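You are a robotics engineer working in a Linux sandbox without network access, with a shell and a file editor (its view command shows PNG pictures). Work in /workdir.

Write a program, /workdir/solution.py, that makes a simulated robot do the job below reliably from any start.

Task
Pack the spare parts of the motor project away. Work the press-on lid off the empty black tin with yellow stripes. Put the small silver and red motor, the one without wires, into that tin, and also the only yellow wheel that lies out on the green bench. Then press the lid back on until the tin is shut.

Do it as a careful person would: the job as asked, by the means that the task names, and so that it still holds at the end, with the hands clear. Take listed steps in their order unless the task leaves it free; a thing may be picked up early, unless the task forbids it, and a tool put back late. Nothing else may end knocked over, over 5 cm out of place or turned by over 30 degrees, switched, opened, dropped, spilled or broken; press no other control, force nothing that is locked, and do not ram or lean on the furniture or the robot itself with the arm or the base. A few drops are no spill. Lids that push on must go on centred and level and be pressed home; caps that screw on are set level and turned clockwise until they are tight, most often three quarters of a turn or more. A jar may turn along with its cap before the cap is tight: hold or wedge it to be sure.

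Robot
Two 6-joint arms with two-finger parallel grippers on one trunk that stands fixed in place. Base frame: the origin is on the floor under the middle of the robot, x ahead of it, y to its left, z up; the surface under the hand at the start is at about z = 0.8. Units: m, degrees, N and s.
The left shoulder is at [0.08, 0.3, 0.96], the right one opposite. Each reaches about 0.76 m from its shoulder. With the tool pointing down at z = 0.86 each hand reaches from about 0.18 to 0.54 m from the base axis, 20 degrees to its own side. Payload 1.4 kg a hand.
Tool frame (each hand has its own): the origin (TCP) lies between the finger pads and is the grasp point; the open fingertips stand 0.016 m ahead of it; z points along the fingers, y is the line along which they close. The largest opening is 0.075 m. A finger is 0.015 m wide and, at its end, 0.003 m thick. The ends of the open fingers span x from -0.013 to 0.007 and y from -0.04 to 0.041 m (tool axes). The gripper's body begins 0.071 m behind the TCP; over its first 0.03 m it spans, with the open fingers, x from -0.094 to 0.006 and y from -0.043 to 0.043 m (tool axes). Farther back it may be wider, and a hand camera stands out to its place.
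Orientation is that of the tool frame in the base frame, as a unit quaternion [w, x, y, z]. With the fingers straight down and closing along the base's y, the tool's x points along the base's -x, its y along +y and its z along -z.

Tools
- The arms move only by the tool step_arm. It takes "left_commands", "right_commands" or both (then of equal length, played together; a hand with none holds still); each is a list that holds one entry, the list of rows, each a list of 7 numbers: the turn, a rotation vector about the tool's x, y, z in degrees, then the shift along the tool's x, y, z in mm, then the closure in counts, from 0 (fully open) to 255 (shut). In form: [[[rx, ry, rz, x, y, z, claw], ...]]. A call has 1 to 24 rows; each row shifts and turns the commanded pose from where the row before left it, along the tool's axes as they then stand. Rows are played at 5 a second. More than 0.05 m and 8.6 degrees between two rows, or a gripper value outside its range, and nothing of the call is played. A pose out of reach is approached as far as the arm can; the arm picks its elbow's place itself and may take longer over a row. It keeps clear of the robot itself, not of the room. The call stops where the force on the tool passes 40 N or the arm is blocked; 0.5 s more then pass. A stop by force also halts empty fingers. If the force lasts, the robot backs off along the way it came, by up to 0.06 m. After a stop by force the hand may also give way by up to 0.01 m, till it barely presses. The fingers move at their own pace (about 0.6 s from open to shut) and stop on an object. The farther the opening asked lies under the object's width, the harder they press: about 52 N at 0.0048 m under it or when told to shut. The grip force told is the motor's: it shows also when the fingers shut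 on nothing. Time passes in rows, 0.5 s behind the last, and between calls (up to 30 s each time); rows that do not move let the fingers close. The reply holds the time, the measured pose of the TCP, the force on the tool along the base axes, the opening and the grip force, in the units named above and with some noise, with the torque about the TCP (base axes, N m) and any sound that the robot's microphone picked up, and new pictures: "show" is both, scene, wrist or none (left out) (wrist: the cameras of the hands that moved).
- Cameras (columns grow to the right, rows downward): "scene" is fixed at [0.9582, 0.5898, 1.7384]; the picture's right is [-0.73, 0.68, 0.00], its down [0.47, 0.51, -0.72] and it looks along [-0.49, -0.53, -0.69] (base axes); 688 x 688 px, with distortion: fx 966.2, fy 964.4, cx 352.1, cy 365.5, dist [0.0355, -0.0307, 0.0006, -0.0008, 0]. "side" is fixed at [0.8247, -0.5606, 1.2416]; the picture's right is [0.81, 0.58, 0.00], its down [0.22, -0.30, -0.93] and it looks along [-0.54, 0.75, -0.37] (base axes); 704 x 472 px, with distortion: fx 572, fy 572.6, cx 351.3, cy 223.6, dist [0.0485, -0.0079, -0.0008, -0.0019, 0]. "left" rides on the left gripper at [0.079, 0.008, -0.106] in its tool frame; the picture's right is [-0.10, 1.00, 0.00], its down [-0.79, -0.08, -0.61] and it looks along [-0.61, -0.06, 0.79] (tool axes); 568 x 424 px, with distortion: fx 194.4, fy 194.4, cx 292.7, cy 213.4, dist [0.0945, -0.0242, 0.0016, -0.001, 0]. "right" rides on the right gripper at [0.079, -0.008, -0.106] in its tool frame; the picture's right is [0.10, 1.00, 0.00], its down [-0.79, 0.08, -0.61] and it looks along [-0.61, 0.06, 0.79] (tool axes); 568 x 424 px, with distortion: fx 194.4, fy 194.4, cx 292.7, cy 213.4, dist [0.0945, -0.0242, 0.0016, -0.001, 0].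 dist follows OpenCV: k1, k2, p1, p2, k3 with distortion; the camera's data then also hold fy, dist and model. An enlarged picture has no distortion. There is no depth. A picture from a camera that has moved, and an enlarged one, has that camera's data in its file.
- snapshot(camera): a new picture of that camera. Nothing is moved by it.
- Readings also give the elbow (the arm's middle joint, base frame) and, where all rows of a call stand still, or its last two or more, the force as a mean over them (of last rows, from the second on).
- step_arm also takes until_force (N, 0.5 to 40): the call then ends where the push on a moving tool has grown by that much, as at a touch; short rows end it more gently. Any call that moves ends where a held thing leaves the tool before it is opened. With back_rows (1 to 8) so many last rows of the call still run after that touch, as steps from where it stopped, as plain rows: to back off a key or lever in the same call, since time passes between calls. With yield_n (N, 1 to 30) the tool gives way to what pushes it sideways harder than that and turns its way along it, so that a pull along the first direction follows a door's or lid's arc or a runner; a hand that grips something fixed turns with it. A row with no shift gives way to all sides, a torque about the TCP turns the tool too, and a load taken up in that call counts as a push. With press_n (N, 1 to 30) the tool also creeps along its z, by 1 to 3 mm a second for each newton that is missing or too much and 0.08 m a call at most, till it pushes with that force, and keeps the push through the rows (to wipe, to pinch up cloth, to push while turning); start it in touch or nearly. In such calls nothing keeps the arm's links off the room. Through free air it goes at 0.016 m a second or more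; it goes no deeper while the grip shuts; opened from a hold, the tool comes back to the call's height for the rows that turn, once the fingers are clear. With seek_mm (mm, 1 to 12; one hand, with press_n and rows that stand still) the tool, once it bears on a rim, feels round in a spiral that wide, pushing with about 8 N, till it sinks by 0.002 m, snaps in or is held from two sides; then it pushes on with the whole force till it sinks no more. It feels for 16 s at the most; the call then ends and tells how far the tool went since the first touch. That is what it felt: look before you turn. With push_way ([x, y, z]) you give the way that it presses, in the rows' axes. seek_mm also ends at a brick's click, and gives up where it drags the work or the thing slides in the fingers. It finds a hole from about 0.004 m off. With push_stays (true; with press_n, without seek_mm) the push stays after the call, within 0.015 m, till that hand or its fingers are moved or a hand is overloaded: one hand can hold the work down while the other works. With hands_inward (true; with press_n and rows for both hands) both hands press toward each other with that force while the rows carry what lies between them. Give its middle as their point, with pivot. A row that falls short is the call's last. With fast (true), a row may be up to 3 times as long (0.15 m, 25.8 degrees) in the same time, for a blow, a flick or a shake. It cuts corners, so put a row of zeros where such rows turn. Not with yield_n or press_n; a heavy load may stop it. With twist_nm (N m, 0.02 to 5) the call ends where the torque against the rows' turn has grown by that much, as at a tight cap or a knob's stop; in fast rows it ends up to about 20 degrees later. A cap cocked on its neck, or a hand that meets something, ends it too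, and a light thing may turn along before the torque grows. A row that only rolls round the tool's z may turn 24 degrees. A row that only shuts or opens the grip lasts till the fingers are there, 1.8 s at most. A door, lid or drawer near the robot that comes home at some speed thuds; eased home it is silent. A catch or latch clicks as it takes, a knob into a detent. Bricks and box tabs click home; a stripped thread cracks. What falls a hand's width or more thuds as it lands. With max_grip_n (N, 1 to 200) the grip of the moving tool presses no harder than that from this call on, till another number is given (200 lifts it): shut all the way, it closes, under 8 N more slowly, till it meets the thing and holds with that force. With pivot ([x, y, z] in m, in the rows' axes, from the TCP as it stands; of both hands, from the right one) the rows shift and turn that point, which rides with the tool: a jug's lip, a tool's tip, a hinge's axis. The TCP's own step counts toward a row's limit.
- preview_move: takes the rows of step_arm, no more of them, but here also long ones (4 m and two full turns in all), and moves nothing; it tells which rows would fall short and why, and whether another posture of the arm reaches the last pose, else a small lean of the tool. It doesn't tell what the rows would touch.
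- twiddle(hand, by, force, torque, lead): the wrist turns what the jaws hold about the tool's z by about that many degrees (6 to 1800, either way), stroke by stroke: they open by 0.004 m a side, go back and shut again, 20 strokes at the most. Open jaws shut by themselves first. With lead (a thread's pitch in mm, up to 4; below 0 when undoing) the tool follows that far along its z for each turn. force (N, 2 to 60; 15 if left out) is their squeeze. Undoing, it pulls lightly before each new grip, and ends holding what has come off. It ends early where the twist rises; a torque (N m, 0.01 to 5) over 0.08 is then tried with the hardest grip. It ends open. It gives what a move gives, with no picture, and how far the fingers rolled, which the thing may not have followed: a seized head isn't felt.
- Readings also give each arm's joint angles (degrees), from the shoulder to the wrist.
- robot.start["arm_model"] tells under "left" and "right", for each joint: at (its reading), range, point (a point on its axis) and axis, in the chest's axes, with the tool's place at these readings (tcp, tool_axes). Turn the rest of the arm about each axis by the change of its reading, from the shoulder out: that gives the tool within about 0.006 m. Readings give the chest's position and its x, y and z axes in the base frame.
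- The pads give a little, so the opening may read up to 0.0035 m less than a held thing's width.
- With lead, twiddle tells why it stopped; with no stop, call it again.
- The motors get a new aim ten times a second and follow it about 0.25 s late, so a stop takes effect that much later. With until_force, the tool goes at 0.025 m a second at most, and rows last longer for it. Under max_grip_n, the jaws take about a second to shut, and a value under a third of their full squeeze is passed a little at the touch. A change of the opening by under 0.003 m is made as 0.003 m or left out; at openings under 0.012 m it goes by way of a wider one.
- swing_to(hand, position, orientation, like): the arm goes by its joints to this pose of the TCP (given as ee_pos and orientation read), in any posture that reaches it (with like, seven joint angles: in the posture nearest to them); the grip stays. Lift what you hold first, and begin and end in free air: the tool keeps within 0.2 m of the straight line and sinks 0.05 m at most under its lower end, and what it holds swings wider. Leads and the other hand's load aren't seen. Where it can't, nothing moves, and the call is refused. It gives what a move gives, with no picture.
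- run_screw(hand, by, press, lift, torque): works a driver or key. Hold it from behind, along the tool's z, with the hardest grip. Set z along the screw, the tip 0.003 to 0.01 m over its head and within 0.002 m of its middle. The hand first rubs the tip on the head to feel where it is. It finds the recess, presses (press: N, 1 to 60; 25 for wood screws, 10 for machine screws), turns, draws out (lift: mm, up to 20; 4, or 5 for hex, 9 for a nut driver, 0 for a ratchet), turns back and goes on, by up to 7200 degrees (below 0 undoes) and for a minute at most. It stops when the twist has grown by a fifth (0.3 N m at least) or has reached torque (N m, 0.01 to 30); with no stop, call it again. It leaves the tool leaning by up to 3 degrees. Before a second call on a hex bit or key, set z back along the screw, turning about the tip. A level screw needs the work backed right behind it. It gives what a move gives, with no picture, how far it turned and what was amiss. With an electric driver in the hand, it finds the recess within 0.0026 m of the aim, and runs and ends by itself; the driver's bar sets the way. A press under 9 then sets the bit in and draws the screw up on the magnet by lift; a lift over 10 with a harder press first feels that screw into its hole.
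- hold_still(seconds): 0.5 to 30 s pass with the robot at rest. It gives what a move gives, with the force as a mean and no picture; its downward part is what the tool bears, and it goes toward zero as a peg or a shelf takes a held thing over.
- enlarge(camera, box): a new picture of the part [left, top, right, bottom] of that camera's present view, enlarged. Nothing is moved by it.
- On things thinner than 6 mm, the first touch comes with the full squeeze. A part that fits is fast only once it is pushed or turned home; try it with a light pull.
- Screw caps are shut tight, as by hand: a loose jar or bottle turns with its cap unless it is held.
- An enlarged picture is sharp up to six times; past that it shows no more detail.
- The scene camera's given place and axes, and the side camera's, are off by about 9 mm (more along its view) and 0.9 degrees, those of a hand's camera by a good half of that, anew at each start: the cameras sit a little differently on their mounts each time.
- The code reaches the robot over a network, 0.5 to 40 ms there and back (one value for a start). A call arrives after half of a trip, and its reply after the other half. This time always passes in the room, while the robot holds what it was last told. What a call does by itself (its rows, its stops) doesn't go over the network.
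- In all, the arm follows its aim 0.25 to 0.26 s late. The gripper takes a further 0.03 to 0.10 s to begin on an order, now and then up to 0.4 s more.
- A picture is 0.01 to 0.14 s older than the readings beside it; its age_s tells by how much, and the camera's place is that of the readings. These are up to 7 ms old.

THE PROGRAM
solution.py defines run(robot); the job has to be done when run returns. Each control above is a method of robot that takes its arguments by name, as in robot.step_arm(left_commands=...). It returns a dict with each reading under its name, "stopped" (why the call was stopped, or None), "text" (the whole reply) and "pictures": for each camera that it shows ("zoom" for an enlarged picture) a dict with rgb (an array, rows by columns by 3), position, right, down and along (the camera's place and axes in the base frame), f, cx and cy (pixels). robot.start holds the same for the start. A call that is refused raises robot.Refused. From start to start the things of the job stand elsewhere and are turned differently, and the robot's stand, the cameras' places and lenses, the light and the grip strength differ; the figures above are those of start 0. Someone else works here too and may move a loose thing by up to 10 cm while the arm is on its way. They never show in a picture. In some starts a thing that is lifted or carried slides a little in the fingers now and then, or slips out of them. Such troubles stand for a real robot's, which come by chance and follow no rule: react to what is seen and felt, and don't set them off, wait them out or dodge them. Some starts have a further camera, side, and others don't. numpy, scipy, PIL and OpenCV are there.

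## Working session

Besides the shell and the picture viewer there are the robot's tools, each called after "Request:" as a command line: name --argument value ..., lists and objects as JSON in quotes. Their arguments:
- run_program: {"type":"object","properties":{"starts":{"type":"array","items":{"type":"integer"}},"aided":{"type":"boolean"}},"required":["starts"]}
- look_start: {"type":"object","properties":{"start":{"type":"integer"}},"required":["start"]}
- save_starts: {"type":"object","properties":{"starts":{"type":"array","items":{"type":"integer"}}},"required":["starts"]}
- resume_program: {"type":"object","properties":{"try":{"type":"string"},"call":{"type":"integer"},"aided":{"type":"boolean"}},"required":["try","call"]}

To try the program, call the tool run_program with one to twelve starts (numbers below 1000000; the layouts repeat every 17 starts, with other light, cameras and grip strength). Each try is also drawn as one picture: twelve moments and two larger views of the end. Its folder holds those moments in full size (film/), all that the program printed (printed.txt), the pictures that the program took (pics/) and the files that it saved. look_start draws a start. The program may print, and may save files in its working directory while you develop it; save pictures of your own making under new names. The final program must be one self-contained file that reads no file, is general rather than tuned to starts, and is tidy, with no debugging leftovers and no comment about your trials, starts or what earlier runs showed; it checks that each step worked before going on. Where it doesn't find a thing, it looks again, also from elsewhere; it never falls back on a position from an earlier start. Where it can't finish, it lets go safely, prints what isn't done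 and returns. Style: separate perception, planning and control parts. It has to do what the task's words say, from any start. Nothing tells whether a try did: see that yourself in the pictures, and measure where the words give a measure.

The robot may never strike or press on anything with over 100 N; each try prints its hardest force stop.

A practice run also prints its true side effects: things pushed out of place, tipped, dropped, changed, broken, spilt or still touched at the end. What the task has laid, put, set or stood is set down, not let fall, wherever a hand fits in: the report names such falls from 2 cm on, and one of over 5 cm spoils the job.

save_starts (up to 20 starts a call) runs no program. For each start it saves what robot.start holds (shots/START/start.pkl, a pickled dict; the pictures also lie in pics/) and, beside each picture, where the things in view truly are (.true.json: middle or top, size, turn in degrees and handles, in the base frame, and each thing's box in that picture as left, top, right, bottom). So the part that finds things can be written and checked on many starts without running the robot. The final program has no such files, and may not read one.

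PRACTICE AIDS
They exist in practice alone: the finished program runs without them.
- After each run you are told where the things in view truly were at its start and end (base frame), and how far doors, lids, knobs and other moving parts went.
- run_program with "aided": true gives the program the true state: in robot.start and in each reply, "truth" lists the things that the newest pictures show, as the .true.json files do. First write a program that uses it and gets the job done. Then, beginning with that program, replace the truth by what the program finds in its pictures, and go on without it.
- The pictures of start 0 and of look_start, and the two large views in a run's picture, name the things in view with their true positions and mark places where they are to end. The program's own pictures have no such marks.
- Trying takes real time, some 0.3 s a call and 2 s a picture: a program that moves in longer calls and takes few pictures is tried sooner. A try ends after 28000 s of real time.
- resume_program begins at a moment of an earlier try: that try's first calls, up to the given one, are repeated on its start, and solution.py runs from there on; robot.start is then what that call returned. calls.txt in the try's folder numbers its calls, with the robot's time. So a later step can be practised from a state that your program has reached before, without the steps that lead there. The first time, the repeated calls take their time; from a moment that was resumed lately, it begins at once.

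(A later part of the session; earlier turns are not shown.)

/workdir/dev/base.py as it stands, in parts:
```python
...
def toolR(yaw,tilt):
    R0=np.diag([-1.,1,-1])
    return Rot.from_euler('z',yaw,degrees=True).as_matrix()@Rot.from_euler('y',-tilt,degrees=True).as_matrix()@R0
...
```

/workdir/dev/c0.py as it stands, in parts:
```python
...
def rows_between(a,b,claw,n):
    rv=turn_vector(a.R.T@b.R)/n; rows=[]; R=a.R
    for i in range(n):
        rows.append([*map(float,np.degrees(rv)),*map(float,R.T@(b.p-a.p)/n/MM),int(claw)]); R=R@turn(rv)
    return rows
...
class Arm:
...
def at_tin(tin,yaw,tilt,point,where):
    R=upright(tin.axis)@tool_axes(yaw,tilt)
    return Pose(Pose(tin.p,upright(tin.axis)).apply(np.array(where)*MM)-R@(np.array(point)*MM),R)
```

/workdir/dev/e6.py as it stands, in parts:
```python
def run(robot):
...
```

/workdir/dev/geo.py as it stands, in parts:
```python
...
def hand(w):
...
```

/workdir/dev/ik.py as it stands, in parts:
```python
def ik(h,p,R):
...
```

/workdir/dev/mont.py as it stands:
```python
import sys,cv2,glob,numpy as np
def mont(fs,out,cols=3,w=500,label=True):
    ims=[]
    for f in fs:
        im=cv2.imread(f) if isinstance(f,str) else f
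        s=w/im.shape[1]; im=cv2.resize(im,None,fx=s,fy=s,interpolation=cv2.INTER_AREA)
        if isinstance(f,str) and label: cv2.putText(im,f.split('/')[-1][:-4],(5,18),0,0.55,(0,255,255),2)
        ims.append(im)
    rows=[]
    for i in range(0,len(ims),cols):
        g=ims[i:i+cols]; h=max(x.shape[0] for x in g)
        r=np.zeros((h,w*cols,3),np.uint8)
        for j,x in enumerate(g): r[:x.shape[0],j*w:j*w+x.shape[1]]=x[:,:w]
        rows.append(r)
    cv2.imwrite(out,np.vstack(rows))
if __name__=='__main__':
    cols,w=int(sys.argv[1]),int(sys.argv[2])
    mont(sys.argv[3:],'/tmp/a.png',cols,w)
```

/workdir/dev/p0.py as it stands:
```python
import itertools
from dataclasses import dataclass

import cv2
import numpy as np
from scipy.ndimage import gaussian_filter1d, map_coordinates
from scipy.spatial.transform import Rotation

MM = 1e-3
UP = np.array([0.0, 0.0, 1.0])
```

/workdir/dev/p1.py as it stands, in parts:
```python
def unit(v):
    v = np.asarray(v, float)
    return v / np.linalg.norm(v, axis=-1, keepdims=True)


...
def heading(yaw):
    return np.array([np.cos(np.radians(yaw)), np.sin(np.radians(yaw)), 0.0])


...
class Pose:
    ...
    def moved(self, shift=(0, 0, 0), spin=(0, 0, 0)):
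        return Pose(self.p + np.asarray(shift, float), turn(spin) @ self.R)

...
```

```bash
cd /workdir; cat dev/c0.py dev/e6.py; cat dev/ik.py dev/geo.py dev/s2.py
```

```text
import pickle
np.set_printoptions(precision=2, suppress=True, linewidth=200)
def tool_axes(yaw,tilt):
    return Rotation.from_euler('yz',[-tilt,yaw],degrees=True).as_matrix()@np.diag([-1.,1,-1])
def truth(r,name):
    for t in r.get('truth',[]):
        if t['name']==name: return t
def tr(r): return [(t['name'][:5],t['centre'],t.get('tilt')) for t in r.get('truth',[]) if t['name'] in('lid','empty wax polish tin')]
def rows_between(a,b,claw,n):
    rv=turn_vector(a.R.T@b.R)/n; rows=[]; R=a.R
    for i in range(n):
        rows.append([*map(float,np.degrees(rv)),*map(float,R.T@(b.p-a.p)/n/MM),int(claw)]); R=R@turn(rv)
    return rows
def nrows(a,b,step=0.03,ang=6): return int(max(1,np.ceil(np.linalg.norm(a.p-b.p)/step),np.ceil(np.degrees(np.linalg.norm(turn_vector(a.R.T@b.R)))/ang)))
class Arm:
    def __init__(s,robot,h):
        s.robot=robot; s.h=h; s.r=robot.start; s.cmd=s.pose; s.claw=0; s.mount=IDENTITY
        s.pic=robot.start['pictures'][h] if h in robot.start.get('pictures',{}) else robot.snapshot(camera=h)['pictures'][h]
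        s.cam=s.pose.inverse()@View(s.pic).pose
    @property
    def pose(s):
        q=s.r[s.h+'_orientation']; return Pose(np.array(s.r[s.h+'_ee_pos'],float),Rotation.from_quat([*q[1:],q[0]]).as_matrix())
    @property
    def width(s): return s.r[s.h+'_width']
    @property
    def force(s): return np.array(s.r.get(s.h+'_mean force',s.r[s.h+'_ft_force']))
    def go(s,t,claw=None,hold=0,step=0.03,**k):
        if claw is not None: s.claw=claw
        rows=rows_between(s.cmd,t,s.claw,nrows(s.cmd,t,step))+[[0]*6+[s.claw]]*hold
        while rows:
            s.r=s.robot.step_arm(**{s.h+'_commands':[rows[:24]]},**k); rows=rows[24:]
            if s.r['stopped']: print('STOP',s.r['stopped']); s.cmd=s.pose; return s.r
        s.cmd=t; return s.r
    def settle(s,t,tol=0.0007,n=10,verbose=False):
        for i in range(n):
            e=t.p-s.pose.p; rv=turn_vector(t.R@s.pose.R.T)
            if verbose: print('   ',e/MM,np.degrees(rv))
            if np.abs(e).max()<tol and np.abs(rv).max()<0.012: break
            c=s.cmd.moved(e,rv*0.8); c.p=t.p+np.clip(c.p-t.p,-0.011,0.011)
            s.go(c)
        return i
    def to(s,t,**k):
        s.go(Pose(t.p+(s.cmd.p-s.pose.p)*0.5,t.R)); return s.settle(t,**k)
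    def zoom(s,P,half):
        v=View(s.pic); v.pose=s.pose@s.cam; u=v.project(P); r=half*v.scale(P)*np.array([1.33,1])
        lo=np.clip(u-r,0,v.size-2*r); pic=s.robot.enlarge(camera=s.h,box=[int(x) for x in (*lo,*(lo+2*r))])['pictures']['zoom']
        return View(pic,s.mount)
    def calibrate(s):
        for k in range(4):
            s.mount=IDENTITY; v=s.zoom(s.pose.apply([0.006,0,0.005]),0.04); f=find_fingertips(v,s.pose,s.width)
            if f: s.mount=v.pose.inverse()@s.pose@f.pose.inverse()@v.pose; return
            s.go(s.cmd.moved([0,0,0.025]))
        raise Exception('calib')
    def see_tin(s,guess,lid=True,half=0.06,slack=0.07):
        v=s.zoom(guess.apply([0,0,0.045]),half)
        v.hide([s.pose.apply(c) for c in finger_solids(s.width)],0.001)
        if lid:
            c=discs(v,yellow_patches(v),SHAPE['dot'][0]*MM); top=guess.apply([0,0,.0733]); c=[x for x in c if np.linalg.norm(x-top)<0.04]
            if c: guess=guess.moved(min(c,key=lambda x:np.linalg.norm(x-top))-top)
        f=fit_model(v,tin_model(lid),guess,[0.02]*3+[slack,slack,1e-4],(20,12,7,4,2.5)); s.view=v; s.fit=f
        return f.pose
def finger_solids(w):
    out=[]
    for sg in (-1,1):
        out.append(np.array([[x,sg*(w/MM/2+y),16-d] for d,xs,ys in ((0,(6,-5),(0,2.7)),(24,(6,-31),(0,7)),(43,(6,-51),(0,14)),(62,(6,-72),(0,21))) for x in xs for y in ys])*MM)
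    return out
def at_tin(tin,yaw,tilt,point,where):
    R=upright(tin.axis)@tool_axes(yaw,tilt)
    return Pose(Pose(tin.p,upright(tin.axis)).apply(np.array(where)*MM)-R@(np.array(point)*MM),R)
def run(robot):
    T=np.array(truth(robot.start,'empty wax polish tin')['centre']); tin=Pose(np.array([T[0],T[1],0.8]),np.eye(3))
    A=Arm(robot,'left'); A.calibrate(); yaw=-55; tip=[0,0,16]
    A.go(A.cmd.moved([0,0,0.05]))
    A.go(at_tin(tin,yaw,0,tip,[0,0,120])); tin=A.see_tin(tin)
    A.to(at_tin(tin,yaw,0,tip,[0,0,90])); tin=A.see_tin(tin)
    A.to(at_tin(tin,yaw,0,tip,[0,0,81]),verbose=True); tin=A.see_tin(tin)
    for z in (77,75.5,74.5,73.5,72.5,71.5,70.5,69,67,64,60):
        n=A.to(at_tin(tin,yaw,0,tip,[0,0,z]),tol=0.0005)
        tin=A.see_tin(tin); rel=tin.inverse()@A.pose
        a=[rel.apply(np.array([0,s*33,16])*MM)/MM for s in(-1,1)]
        r=A.go(A.cmd,85,hold=4,max_grip_n=12); w=A.width
        tin=A.see_tin(tin); rel=tin.inverse()@A.pose
        print(z,n,'tips z',a[0][2].round(2),a[1][2].round(2),'xy',rel.apply([0,0,.016])/MM,'w',w,r['left_finger_force'],A.force)
        A.go(A.cmd,0,hold=2)
    A.go(A.cmd.moved([0,0,0.05]))
def ik(h,p,R):
    s=1 if h=='left' else -1
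    W=p-0.1662*R[:,2]-0.044*R[:,0]-np.array([0.06,0.3*s,0.96])
    az=np.arctan2(W[1],W[0]); u=np.array([np.cos(az),np.sin(az),0]); v=np.array([-u[1],u[0],0]); z=R[:,2]
    pitch=np.arctan2(z@u,z[2])%(2*np.pi)
    j5=np.degrees(np.arcsin(z@v))
    a5=-np.cos(pitch)*u+np.sin(pitch)*np.array([0,0,1.])
    roll=np.degrees(np.arctan2(np.cross(a5,-R[:,0])@(-z),a5@(-R[:,0])))
    r=np.hypot(W[0],W[1])-0.02-0.074*np.sin(pitch); hz=W[2]-0.074*np.cos(pitch)
    d=np.hypot(r,hz); c=(d*d-0.264**2-0.2522**2)/(2*0.264*0.2522)
    if c>1: return None,-50*(c-1)-20
    e=np.arccos(c); j2=np.arctan2(r,hz)-np.arctan2(0.2522*np.sin(e),0.264+0.2522*np.cos(e))
    j2,j3=np.degrees(j2),np.degrees(e)+13.75; j4=np.degrees(pitch)-j2-j3
    m=min(88-abs(j4),88-abs(j5)-8,118-abs(roll),(j3-13.75-25)*0.7,175-j3)
    return np.array([np.degrees(az),j2,j3,j4,j5,roll]),m
import sys; sys.path.insert(0,'/workdir/dev')
from base import *
from scipy.spatial import cKDTree
def box(x,y,z,s=5):
    g=[np.linspace(a,b,max(2,int((b-a)/s)+2)) for a,b in (x,y,z)]
    P=np.stack(np.meshgrid(*g),-1).reshape(-1,3)
    on=np.zeros(len(P),bool)
    for i,(a,b) in enumerate((x,y,z)): on|=(P[:,i]==a)|(P[:,i]==b)
    return P[on]
def hand(w):
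    pts=[]
    for d in np.arange(0,81,4):
        lo=np.interp(d,[0,43,55,61],[-5,-51,-72,-95])
        th=min(3+0.25*d,21)
        for x in np.linspace(lo,6,int((6-lo)/4)+2):
            for y in np.linspace(0,th,max(2,int(th/5)+1)):
                pts+= [[x,w/2+y,16-d],[x,-w/2-y,16-d]]
    pts=[np.array(pts),box((-94,6),(-43,43),(-85,-66)),box((-96,-72),(-14,14),(-112,-85)),box((64,94),(-20,20),(-121,-91),7),box((-15,70),(-5,5),(-130,-108),7),box((-75,-14),(-30,30),(-200,-85),8)]
    return np.vstack(pts)

if __name__=='__main__':
    A=hand(71);B=hand(75)
    for dpsi in (0,15,30,45):
      for tH in (45,50,55,60,65):
        RH=toolR(0,tH); P=(A-[0,0,16])@RH.T
        hH=max(12,10-P[:,2].min()); P=P+[0,0,hH]
        T=cKDTree(P); row=[]
        for tL in (0,-10,-15,-20,-25,-30,-40):
            Q=(B-[-3 if tL<-5 else 0,0,16])@toolR(dpsi,tL).T+[0,0,72]
            row.append(int(T.query(Q)[0].min()))
        print(dpsi,'tH',tH,'h',int(hH),row)
from geo import *
exec(open('/workdir/dev/ik.py').read())
print(ik('right',np.array([0.4504, -0.2498, 0.9976]),toolR(40,45)),ik('right',np.array([0.4332,-0.0986,0.929]),toolR(-42,-15)))
A=hand(71);B=hand(75)
def Hpose(yaw,t,s):
    R=toolR(0,t); P=(A-[0,0,16])@R.T; h=max(14,12-P[:,2].min()); 
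    return h,P+[s*np.sign(t),0,h]
tins=[(0.455,0.015),(0.416,-0.048),(0.468,0.175),(0.398,0.161),(0.393,-0.05),(0.338,0.078),(0.377,0.163),(0.481,0.085),(0.436,-0.019)]
fam={}
for tH,s in ((-45,5),(-50,5),(-55,5),(55,-8),(60,-8)):
    h,P=Hpose(0,tH,s); T=cKDTree(P)
    for tL in (-43,-25,-10,0,10,20,35,50):
        cl={}
        for d in range(-180,180,15):
            Q=(B-[0,0,16])@toolR(d,tL).T+[0,0,72]
            c=T.query(Q,distance_upper_bound=40)[0].min()
            if c>=7: cl[d]=int(min(c,40))
        if cl:
            res=[]
            for t in tins:
                best=(-99,)
                for H,L in (('right','left'),('left','right')):
                    for y in range(-180,180,5):
                        R=toolR(y,tH); mH=ik(H,np.array([*t,0.8+h/1000])-0.016*R[:,2],R)[1]
                        if mH<best[0]: continue
                        for d in cl:
                            R=toolR(y+d,tL); m=min(mH,ik(L,np.array([*t,0.872])-0.016*R[:,2],R)[1])
                            if m>best[0]: best=(int(m),L[0],d)
                res.append(best)
            print('tH',tH,'h',int(h),'tL',tL,{k:v for k,v in cl.items() if k>=0 or k==-180},'\n      ',' '.join('%d%s%d'%b for b in res))
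```

```bash
cd /workdir; python3 dev/mont.py 2 700 start0/pics/000_scene.png start0/pics/000_side.png start0/pics/000_left.png start0/pics/000_right.png; cat shots/0/*scene*.true.json 2>/dev/null | head -100; ls shots/0 shots/0/pics; ls runs
```

```text
shots/0:
pics
start.pkl

shots/0/pics:
000_left.json
000_left.png
000_left.true.json
000_right.json
000_right.png
000_right.true.json
000_scene.json
000_scene.png
000_scene.true.json
000_side.json
000_side.png
000_side.true.json
002_start0
003_start0
004_start0
005_start0
006_start4
007_start0
007_start13
007_start14
007_start3
007_start6
007_start7
008_start4
```

View /tmp/a.png

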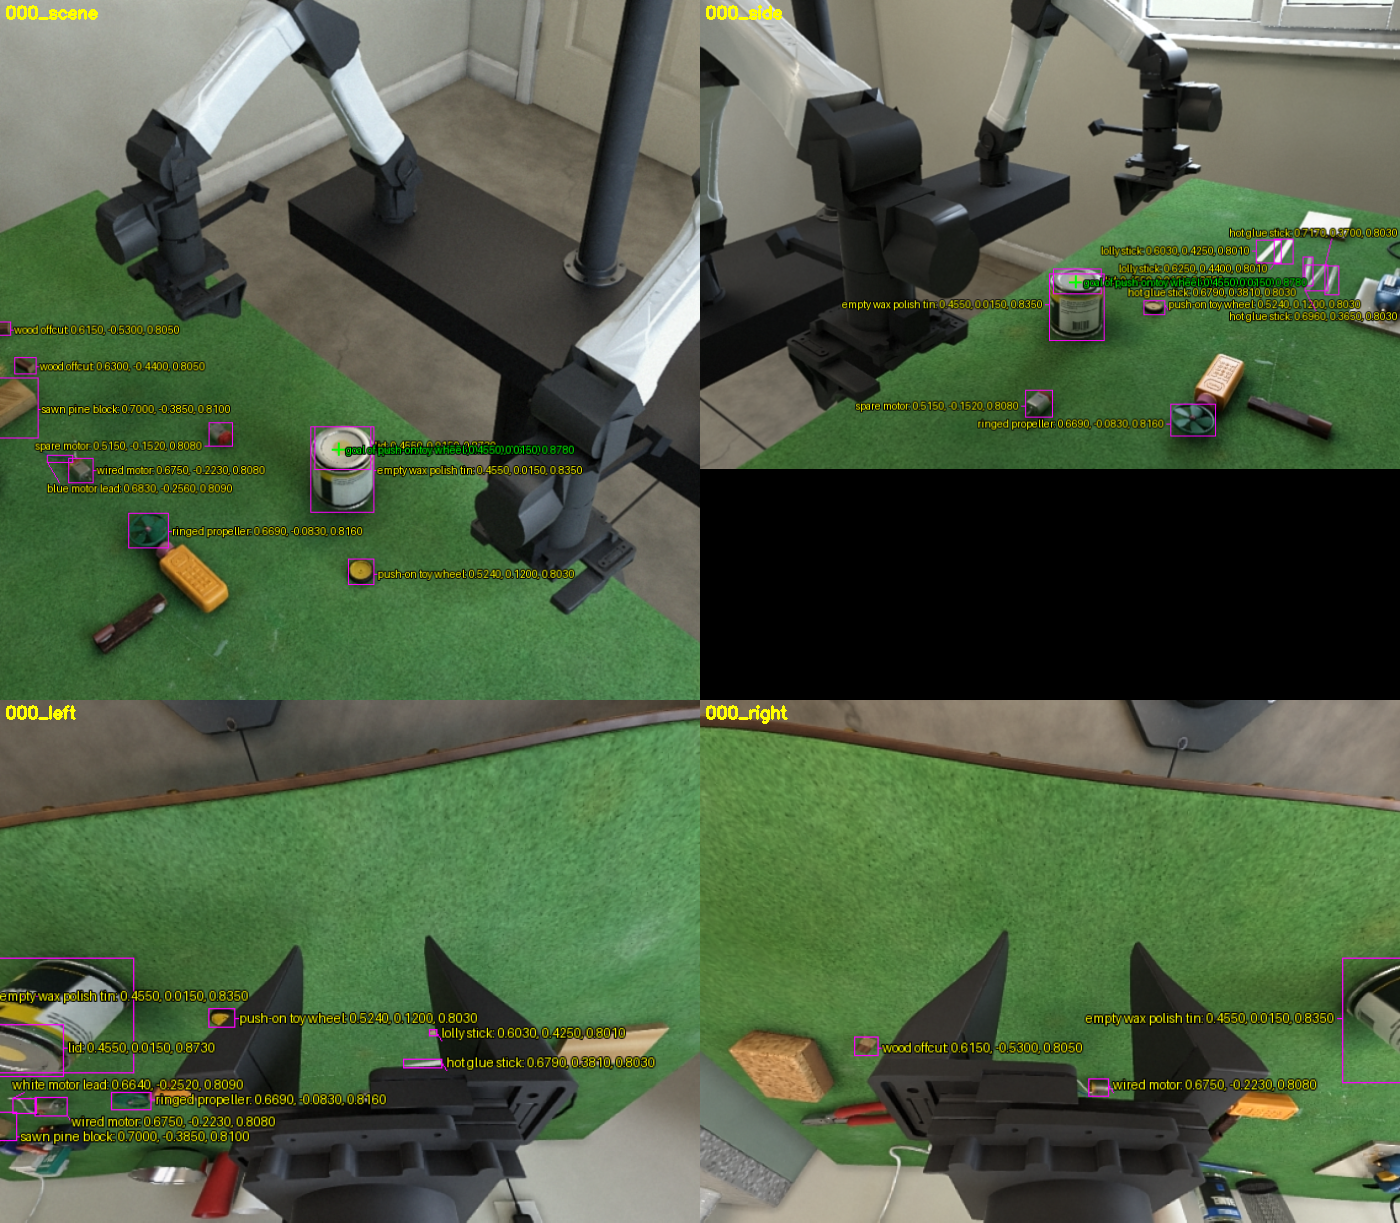

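```bash
cd /workdir; python3 - <<'E'
import json
d=json.load(open('shots/0/pics/000_scene.true.json'))
for t in (d if isinstance(d,list) else d.get('things',d)):
    if any(k in t['name'] for k in ('lid','tin','motor','wheel')): print(t)
E
python3 - <<'E'
import pickle,cv2,sys
sys.path.insert(0,'/workdir/dev')
fs=[]
for k in (0,3,6,7,13,14):
    d=pickle.load(open(f'/workdir/runs/007_start{k}/data.pkl','rb'))
    for s in d['shots']:
        if s['tag']=='obj':
            f=f'/tmp/o{k}{s["h"]}.png'; cv2.imwrite(f,s['zoom']['rgb'][...,::-1]); fs.append(f)
import subprocess
subprocess.run(['python3','/workdir/dev/mont.py','4','400']+fs)
E
cat runs/008_start4/calls.txt | head -20; ls runs/008_start4 runs/008_start4/film
```

```text
{'name': 'empty wax polish tin', 'centre': [0.455, 0.015, 0.835], 'size': [0.072, 0.072, 0.071], 'yaw': -75.0, 'tilt': 0, 'foot_top_z': [0.8, 0.871], 'box': [305, 419, 367, 503]}
{'name': 'spare motor', 'centre': [0.515, -0.152, 0.808], 'size': [0.016, 0.02, 0.029], 'yaw': -90.0, 'tilt': 90, 'foot_top_z': [0.8, 0.816], 'box': [205, 415, 228, 438]}
{'name': 'push-on toy wheel', 'centre': [0.524, 0.12, 0.803], 'size': [0.03, 0.029, 0.007], 'yaw': -104.0, 'tilt': 0, 'foot_top_z': [0.8, 0.807], 'box': [342, 549, 367, 574]}
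{'name': 'white motor lead', 'centre': [0.664, -0.252, 0.809], 'corners': [[0.672, -0.233, 0.817], [0.672, -0.233, 0.817], [0.654, -0.271, 0.801], [0.654, -0.271, 0.801]], 'top_z': 0.818}
{'name': 'lid', 'centre': [0.455, 0.015, 0.873], 'size': [0.071, 0.071, 0.004], 'yaw': -75.0, 'tilt': 0, 'foot_top_z': [0.872, 0.875], 'box': [309, 419, 364, 461]}
{'name': 'wired motor', 'centre': [0.675, -0.223, 0.808], 'size': [0.016, 0.02, 0.029], 'yaw': 90.0, 'tilt': 90, 'foot_top_z': [0.8, 0.816], 'box': [67, 450, 91, 474]}
{'name': 'blue motor lead', 'centre': [0.683, -0.256, 0.809], 'corners': [[0.69, -0.279, 0.801], [0.678, -0.233, 0.817], [0.678, -0.233, 0.817], [0.69, -0.279, 0.801]], 'top_z': 0.818, 'box': [46, 447, 71, 454]}
1 0.1 s enlarge
2 1.1 s step_arm
3 3.7 s step_arm
4 3.7 s enlarge
5 4.5 s step_arm
6 5.3 s step_arm
7 5.3 s enlarge
8 6.2 s step_arm
9 6.9 s step_arm
10 7.0 s enlarge
11 7.8 s step_arm
12 8.5 s step_arm
13 9.3 s step_arm
14 10.0 s step_arm
15 10.8 s step_arm
16 11.5 s step_arm
17 12.3 s step_arm
18 13.0 s step_arm
19 13.8 s step_arm
20 14.5 s step_arm
runs/008_start4:
calls.txt
film
film.png
pics
printed.txt
solution.py

runs/008_start4/film:
00_0s.png
01_11s.png
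02_23s.png
03_36s.png
04_46s.png
05_57s.png
06_63s.png
07_74s.png
08_84s.png
09_95s.png
10_106s.png
11_113s.png
```

View /tmp/a.png

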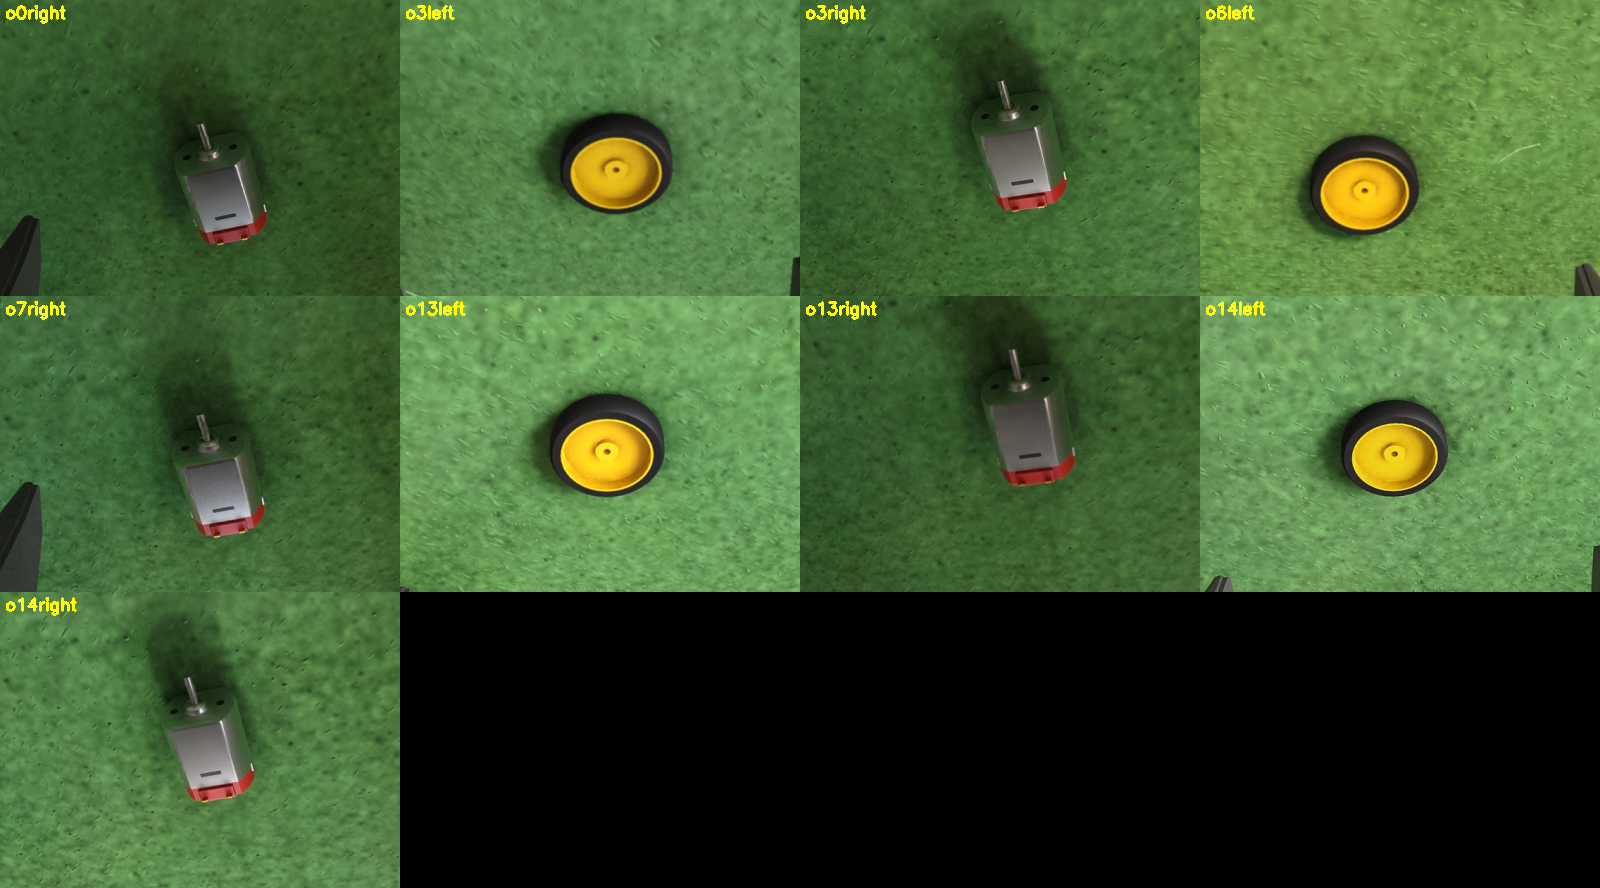

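```bash
cd /workdir; cat > dev/e7.py <<'E'
import time
def run(robot):
    Ls=Arm(robot,'left'); Rs=Arm(robot,'right'); arms={'left':Ls,'right':Rs}
    tin=Pose(np.array([0.43,0.03,0.8]),np.eye(3)); tip=[0,0,16]
    cfgs=[(-45,34,5,50,0),(60,39,-8,-25,0),(60,39,-8,50,180),(-58,60,0,20,90),(-58,60,0,20,-90),(-55,55,0,25,0),(60,39,-8,0,0),(60,39,-8,10,90)]
    for n,(tH,h,s,tL,d) in enumerate(cfgs):
        best=(-99,)
        for H,L in (('right','left'),('left','right')):
            for y in range(-180,180,5):
                pH=at_tin(tin,y,tH,tip,heading(y)*s*np.sign(tH)+UP*h); pL=at_tin(tin,y+d,tL,tip,[0,0,72])
                m=min(ik(H,pH.p,pH.R)[1],ik(L,pL.p,pL.R)[1])
                if m>best[0]: best=(m,H,L,y,pH,pL)
        m,H,L,y,pH,pL=best
        away=-pL.axis*np.array([1,1,0]); away=unit(pH.axis*[1,1,0])*0.7+UP*0.7
        offs=[100,60,45,35,30,25,20,15,10,5,0,-5,-10,-15]
        rH=rows_between(arms[H].cmd,pH,0,1); rL=[]; c=arms[L].cmd
        for o in offs:
            t=pL.moved(away*o*MM); rL+=rows_between(c,t,0,1); c=t
        rH+=[[0]*7]*(len(offs)-1)
        t0=time.time()
        try:
            r=robot.preview_move(**{H+'_commands':[rH],L+'_commands':[rL]})
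            print(cfgs[n],int(m),H,y,r['text'][:700] if n<3 else r['text'][:330], [k for k in r] if n==0 else '',round(time.time()-t0,1))
        except robot.Refused as e: print('refused',e)
E
cat dev/p0.py dev/p1.py dev/p2.py dev/p3.py dev/ik.py dev/c0.py dev/e7.py > solution.py
```

```text
(no output)
```

Request:
run_program --starts '[0]'

```text
start 0: the program ran to its end; ended at 1 s after 8 calls; force stops 0; side effects: none; picture: runs/009_start0/film.png
truly, at the start (base frame, m): empty wax polish tin middle [0.455, 0.015, 0.835], turned -75.0 degrees; spare motor middle [0.515, -0.152, 0.808], turned -90.0 degrees; push-on toy wheel middle [0.524, 0.12, 0.803], turned -104.0 degrees; lolly stick middle [0.603, 0.425, 0.801], turned -92.0 degrees; white motor lead middle [0.664, -0.252, 0.809]; wood offcut middle [0.63, -0.44, 0.805], turned -75.0 degrees; lolly stick middle [0.625, 0.44, 0.801], turned -87.0 degrees; lid middle [0.455, 0.015, 0.873], turned -75.0 degrees; wired motor middle [0.675, -0.223, 0.808], turned 90.0 degrees; blue motor lead middle [0.683, -0.256, 0.809]; hot glue stick middle [0.679, 0.381, 0.803], turned -171.0 degrees; hot glue stick middle [0.696, 0.365, 0.803], turned 177.0 degrees; sawn pine block middle [0.7, -0.385, 0.81], turned 5.0 degrees; wood offcut middle [0.615, -0.53, 0.805], turned -35.0 degrees; hot glue stick middle [0.717, 0.37, 0.803], turned 4.0 degrees; ringed propeller middle [0.669, -0.083, 0.816], turned -90.0 degrees
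truly, at the end (base frame, m): empty wax polish tin middle [0.455, 0.015, 0.835], turned -75.0 degrees; spare motor middle [0.515, -0.152, 0.808], turned -90.0 degrees; push-on toy wheel middle [0.524, 0.12, 0.803], turned -104.0 degrees; lolly stick middle [0.603, 0.425, 0.801], turned -92.0 degrees; white motor lead middle [0.664, -0.252, 0.809]; wood offcut middle [0.63, -0.44, 0.805], turned -75.0 degrees; lolly stick middle [0.625, 0.44, 0.801], turned -87.0 degrees; lid middle [0.455, 0.015, 0.873], turned -75.0 degrees; wired motor middle [0.675, -0.223, 0.808], turned 90.0 degrees; blue motor lead middle [0.683, -0.256, 0.809]; hot glue stick middle [0.679, 0.381, 0.803], turned -171.0 degrees; hot glue stick middle [0.696, 0.365, 0.803], turned 177.0 degrees; sawn pine block middle [0.7, -0.385, 0.81], turned 5.0 degrees; wood offcut middle [0.615, -0.53, 0.805], turned -35.0 degrees; hot glue stick middle [0.717, 0.37, 0.803], turned 4.0 degrees; ringed propeller middle [0.669, -0.083, 0.816], turned -90.0 degrees
(-45, 34, 5, 50, 0) 30 left 70 every row is in reach ['stopped', 'text', 'every row is in reach', 'pictures'] 0.3
(60, 39, -8, -25, 0) 26 right 70 every row is in reach  0.2
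(60, 39, -8, 50, 180) 33 right 85 every row is in reach  0.2
(-58, 60, 0, 20, 90) 22 right -70 every row is in reach  0.2
(-58, 60, 0, 20, -90) 13 left 80 every row is in reach  0.2
(-55, 55, 0, 25, 0) 25 right -70 every row is in reach  0.2
(60, 39, -8, 0, 0) 17 right 70 left hand would fall short: row 9, 10, 11, 12, 13, 14 (row 9: the arm would meet the other arm; short by 0.005 m and 0.0 degrees; another posture of the arm reaches the last pose)  0.2
(60, 39, -8, 10, 90) 14 right -30 left hand would fall short: row 1, 2, 3 (row 1: the arm would meet the other arm; short by 0.119 m and 22.0 degrees; another posture of the arm reaches the last pose)
right hand would fall short: row 1 (row 1: the arm would meet the other arm; short by 0.117 m and 23.0 degrees; another posture of the arm reaches the last pose)  0.4
```

```bash
cd /workdir; cat > dev/e7.py <<'E'
import time,re
def run(robot):
    Ls=Arm(robot,'left'); Rs=Arm(robot,'right'); arms={'left':Ls,'right':Rs}
    tin=Pose(np.array([0.43,0.03,0.8]),np.eye(3)); tip=[0,0,16]
    for tH,h,s in [(-45,34,3),(-55,50,0),(-62,62,0),(45,20,-8),(60,39,-8),(70,56,-5)]:
      print('H',tH,h,s)
      for d in (0,30,60,90,120,150,180):
        line=[]
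        for tL in (-30,-15,0,12,25,40):
            best=(-99,)
            for H,L in (('right','left'),('left','right')):
                for y in range(-180,180,10):
                    pH=at_tin(tin,y,tH,tip,heading(y)*s*np.sign(tH)+UP*h)
                    for sg in (1,-1):
                        pL=at_tin(tin,y+sg*d,tL,tip,[0,0,71])
                        m=min(ik(H,pH.p,pH.R)[1],ik(L,pL.p,pL.R)[1])
                        if m>best[0]: best=(m,H,L,y,pH,pL)
            m,H,L,y,pH,pL=best
            offs=[np.array([0,0.1*(1 if L=='left' else -1),0.08]),np.zeros(3)]+[r*MM*sg*a for r in (5,10,16) for a in (heading(y),heading(y+90),UP) for sg in (1,-1)]
            rH=rows_between(arms[H].cmd,pH,0,1); rL=[]; c=arms[L].cmd
            for o in offs:
                t=pL.moved(o); rL+=rows_between(c,t,0,1); c=t
            rH+=[[0]*7]*(len(offs)-1)
            r=robot.preview_move(**{H+'_commands':[rH],L+'_commands':[rL]})
            bad=[int(x) for g in re.findall(r'fall short: row ([\d, ]+)',r['text']) for x in re.findall(r'\d+',g)]
            bad=[b for b in bad if b>1]
            c=16 if not bad else {0:-1,1:0,2:5,3:10}[0 if min(bad)==2 else 1+(min(bad)-3)//6]
            line.append('%3d(%3d)'%(c,m))
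        print('  d',d,' '.join(line))
E
cat dev/p0.py dev/p1.py dev/p2.py dev/p3.py dev/ik.py dev/c0.py dev/e7.py > solution.py
```

```text
(no output)
```

Request:
run_program --starts '[0]'

```text
start 0: the program ran to its end; ended at 16 s after 252 calls; force stops 0; side effects: none; picture: runs/010_start0/film.png
truly, at the start (base frame, m): empty wax polish tin middle [0.455, 0.015, 0.835], turned -75.0 degrees; spare motor middle [0.515, -0.152, 0.808], turned -90.0 degrees; push-on toy wheel middle [0.524, 0.12, 0.803], turned -104.0 degrees; lolly stick middle [0.603, 0.425, 0.801], turned -92.0 degrees; white motor lead middle [0.664, -0.252, 0.809]; wood offcut middle [0.63, -0.44, 0.805], turned -75.0 degrees; lolly stick middle [0.625, 0.44, 0.801], turned -87.0 degrees; lid middle [0.455, 0.015, 0.873], turned -75.0 degrees; wired motor middle [0.675, -0.223, 0.808], turned 90.0 degrees; blue motor lead middle [0.683, -0.256, 0.809]; hot glue stick middle [0.679, 0.381, 0.803], turned -171.0 degrees; hot glue stick middle [0.696, 0.365, 0.803], turned 177.0 degrees; sawn pine block middle [0.7, -0.385, 0.81], turned 5.0 degrees; wood offcut middle [0.615, -0.53, 0.805], turned -35.0 degrees; hot glue stick middle [0.717, 0.37, 0.803], turned 4.0 degrees; ringed propeller middle [0.669, -0.083, 0.816], turned -90.0 degrees
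truly, at the end (base frame, m): empty wax polish tin middle [0.455, 0.015, 0.835], turned -75.0 degrees; spare motor middle [0.515, -0.152, 0.808], turned -90.0 degrees; push-on toy wheel middle [0.524, 0.12, 0.803], turned -104.0 degrees; lolly stick middle [0.603, 0.425, 0.801], turned -92.0 degrees; white motor lead middle [0.664, -0.252, 0.809]; wood offcut middle [0.63, -0.44, 0.805], turned -75.0 degrees; lolly stick middle [0.625, 0.44, 0.801], turned -87.0 degrees; lid middle [0.455, 0.015, 0.873], turned -75.0 degrees; wired motor middle [0.675, -0.223, 0.808], turned 90.0 degrees; blue motor lead middle [0.683, -0.256, 0.809]; hot glue stick middle [0.679, 0.381, 0.803], turned -171.0 degrees; hot glue stick middle [0.696, 0.365, 0.803], turned 177.0 degrees; sawn pine block middle [0.7, -0.385, 0.81], turned 5.0 degrees; wood offcut middle [0.615, -0.53, 0.805], turned -35.0 degrees; hot glue stick middle [0.717, 0.37, 0.803], turned 4.0 degrees; ringed propeller middle [0.669, -0.083, 0.816], turned -90.0 degrees
16( 19)  -1( 16)   0( 16)  16( 19)  16( 23)  16( 29)
  d 90  -1( 17)  16( 18)  16( 16)  16( 18)  16( 23)  16( 24)
  d 120  16( 13)  16( 13)  16( 15)  16( 18)  10( 22)  16( 26)
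  d 150  16( 19)  16( 16)  16(  8)  16( 19)   5( 24)  16( 27)
  d 180  -1( -4)  -1( -5)  10( -1)  -1( 20)  -1( 27)  -1( 27)
H -55 50 0
  d 0  -1(-17)  -1(-19)   0(  2)  16( 19)  16( 25)  16( 25)
  d 30  -1(  0)  -1(  1)   5(  8)  16( 20)  16( 25)  16( 25)
  d 60  16( 19)   5( 16)  10( 16)  16( 19)  16( 25)  16( 25)
  d 90  16( 17)  16( 18)  16( 16)  16( 18)  16( 25)  16( 25)
  d 120  16(  9)  16( 11)  16( 15)  16( 18)  16( 21)  16( 25)
  d 150  16( 20)  16( 16)  16(  8)  16( 19)  16( 25)  16( 25)
  d 180  -1( -4)  -1( -5)   0( -2)  -1( 20)  -1( 25)  -1( 25)
H -62 62 0
  d 0  -1(-22)  -1(-22)  10(  2)  16( 18)  16( 18)  16( 18)
  d 30  -1(  0)  -1(  1)   5(  8)  16( 18)  16( 18)  16( 18)
  d 60  16( 18)  10( 16)   5( 16)  16( 18)  16( 18)  16( 18)
  d 90  16( 17)  16( 18)  16( 16)  16( 18)  16( 18)  16( 18)
  d 120  16(  5)  16( 11)  16( 15)  16( 18)  16( 18)  -1( 19)
  d 150  16( 18)  16( 16)  16(  7)  16( 18)  16( 19)  -1( 19)
  d 180  -1( -4)  -1( -5)   5( -3)  -1( 18)  -1( 19)  -1( 19)
H 45 20 -8
  d 0  16( 27)  -1( 22)  -1( 17)  -1( 20)  -1( 34)  16( 43)
  d 30  -1( 27)  -1( 22)  -1( 17)  -1( 20)  -1( 36)  -1( 48)
  d 60  16( 27)  16( 22)  16( 17)  -1( 20)  -1( 36)  -1( 51)
  d 90  -1( 27)  -1( 22)  -1( 17)  -1( 20)  -1( 36)  -1( 51)
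  d 120  16( 25)  16( 23)   5( 17)  -1( 20)  -1( 36)   0( 49)
  d 150  16( 25)  16( 23)  16( 17)  -1( 20)  -1( 35)  16( 45)
  d 180  16( 25)  -1( 23)  16( 17)  -1( 19)   5( 31)  16( 38)
H 60 39 -8
  d 0  16( 27)  16( 22)  -1( 17)  -1( 20)  -1( 33)  -1( 41)
  d 30  16( 27)  10( 22)  -1( 17)  -1( 20)  16( 35)  -1( 48)
  d 60  16( 27)  16( 22)  16( 17)  16( 20)  16( 36)  16( 49)
  d 90  16( 22)  16( 22)  16( 17)  16( 20)  16( 36)  16( 47)
  d 120  -1( 23)  -1( 23)  16( 17)  16( 20)  16( 36)  16( 47)
  d 150   5( 25)   0( 23)  -1( 17)   5( 20)  16( 33)  16( 42)
  d 180  -1( 25)  -1( 23)  -1( 17)  16( 19)  16( 28)  16( 32)
H 70 56 -5
  d 0  16( 27)  16( 22)  16( 17)  -1( 19)  -1( 30)  -1( 38)
  d 30  16( 27)  16( 22)  16( 17)  16( 20)  16( 35)   5( 42)
  d 60  16( 27)  16( 22)  16( 17)  16( 20)  16( 36)  16( 42)
  d 90  16( 16)  16( 14)  16( 12)  16( 20)  16( 36)  16( 42)
  d 120  -1( 19)  16( 16)  -1( 16)  16( 20)  16( 36)  16( 42)
  d 150  -1( 25)   5( 23)  10( 17)  16( 19)  16( 31)  16( 42)
  d 180  -1( 25)  -1( 23)  16( 17)  16( 18)  16( 25)  16( 31)
```

```bash
cd /workdir; python3 - <<'E'
import pickle,numpy as np,json
for k in range(17):
    s=pickle.load(open(f'shots/{k}/start.pkl','rb'))
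    T=[t for c in ('scene','left','right') for t in json.load(open(f'shots/{k}/pics/000_{c}.true.json')) ] if isinstance(json.load(open(f'shots/{k}/pics/000_scene.true.json')),list) else None
    g=lambda n:next((np.round(t['centre'][:2],3).tolist() for t in T if t['name']==n),None) if T else None
    print(k,np.round(s['chest position'],3),g('empty wax polish tin'),g('spare motor'),g('push-on toy wheel'))
E
cat > dev/s3.py <<'E'
from geo import *
exec(open('/workdir/dev/ik.py').read())
A=hand(71);B=hand(75)
tins=[(0.455,0.015),(0.416,-0.048),(0.468,0.175),(0.398,0.161),(0.393,-0.05),(0.338,0.078),(0.377,0.163),(0.481,0.085),(0.436,-0.019)]
for tH in (-35,-45,-55):
    R=toolR(0,tH); P=(A-[0,0,16])@R.T; h=max(16,10-P[:,2].min()); P=P+[-5,0,h]; T=cKDTree(P)
    for tL in (-43,-35,-25,-15):
        cl={}
        for d in range(-180,180,10):
            Q=(B-[0,0,16])@toolR(d,tL).T+[0,0,72]
            c=T.query(Q,distance_upper_bound=60)[0].min()
            if c>=10: cl[d]=int(min(c,60))
        res=[]
        for t in tins:
            best=(-99,'',0,0)
            for H,L in (('right','left'),('left','right')):
                for y in range(-180,180,5):
                    R=toolR(y,tH); mH=ik(H,np.array([*t,0.8+h/1000])-0.016*R[:,2],R)[1]
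                    if mH<best[0]: continue
                    for d in cl:
                        R=toolR(y+d,tL); m=min(mH,ik(L,np.array([*t,0.872])-0.016*R[:,2],R)[1])
                        if m>best[0]: best=(int(m),L[0],d,y)
            res.append(best)
        print('tH',tH,'h',int(h),'tL',tL,{k:v for k,v in cl.items() if k>=0 or k==-180},'\n      ',' '.join('%d%s%d/%d'%b for b in res))
E
cd dev; python3 s3.py
```

```text
0 [ 0.   -0.    0.96] None None None
1 [ 0.   -0.    0.96] None None None
2 [0.   0.   0.96] None None None
3 [ 0.   -0.    0.96] None None None
4 [0.   0.   0.96] None None None
5 [-0.   -0.    0.96] None None None
6 [0.   0.   0.96] None None None
7 [-0.    0.    0.96] None None None
8 [0.   0.   0.96] None None None
9 [0.   0.   0.96] None None None
10 [0.   0.   0.96] None None None
11 [ 0.   -0.    0.96] None None None
12 [-0.   -0.    0.96] None None None
13 [-0.    0.    0.96] None None None
14 [-0.    0.    0.96] None None None
15 [-0.    0.    0.96] None None None
16 [-0.    0.    0.96] None None None
tH -35 h 16 tL -43 {-180: 20, 170: 15} 
       6r-170/85 5r-170/80 -4l-180/-80 9r-170/105 3r-170/80 1l170/-75 7r-170/105 7r-170/95 4r-170/85
tH -35 h 16 tL -35 {-180: 15, 170: 14} 
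       6r-170/85 5r-170/80 -4l-180/-80 8l170/-65 3r-170/80 1r-170/95 7r-170/105 7l170/-75 4r-170/85
tH -35 h 16 tL -25 {-180: 11} 
       0l-180/-90 -1l-180/-95 -4l-180/-80 2r-180/110 -3l-180/-95 -2l-180/-175 1r-180/110 1r-180/100 -2l-180/-95
tH -35 h 16 tL -15 {} 
       -990/0 -990/0 -990/0 -990/0 -990/0 -990/0 -990/0 -990/0 -990/0
tH -45 h 32 tL -43 {-180: 18, 170: 13} 
       6r-170/85 5r-170/80 -4l-180/-75 10l170/-65 3r-170/80 0r-170/95 7r-170/105 10l170/-75 4r-170/85
tH -45 h 32 tL -35 {-180: 17, 170: 13} 
       6r-170/85 5r-170/80 -4l-180/-75 9l170/-65 3r-170/80 1r-170/95 7r-170/105 9l170/-75 4r-170/85
tH -45 h 32 tL -25 {} 
       -990/0 -990/0 -990/0 -990/0 -990/0 -990/0 -990/0 -990/0 -990/0
tH -45 h 32 tL -15 {} 
       -990/0 -990/0 -990/0 -990/0 -990/0 -990/0 -990/0 -990/0 -990/0
tH -55 h 51 tL -43 {} 
       -990/0 -990/0 -990/0 -990/0 -990/0 -990/0 -990/0 -990/0 -990/0
tH -55 h 51 tL -35 {} 
       -990/0 -990/0 -990/0 -990/0 -990/0 -990/0 -990/0 -990/0 -990/0
tH -55 h 51 tL -25 {} 
       -990/0 -990/0 -990/0 -990/0 -990/0 -990/0 -990/0 -990/0 -990/0
tH -55 h 51 tL -15 {} 
       -990/0 -990/0 -990/0 -990/0 -990/0 -990/0 -990/0 -990/0 -990/0
```

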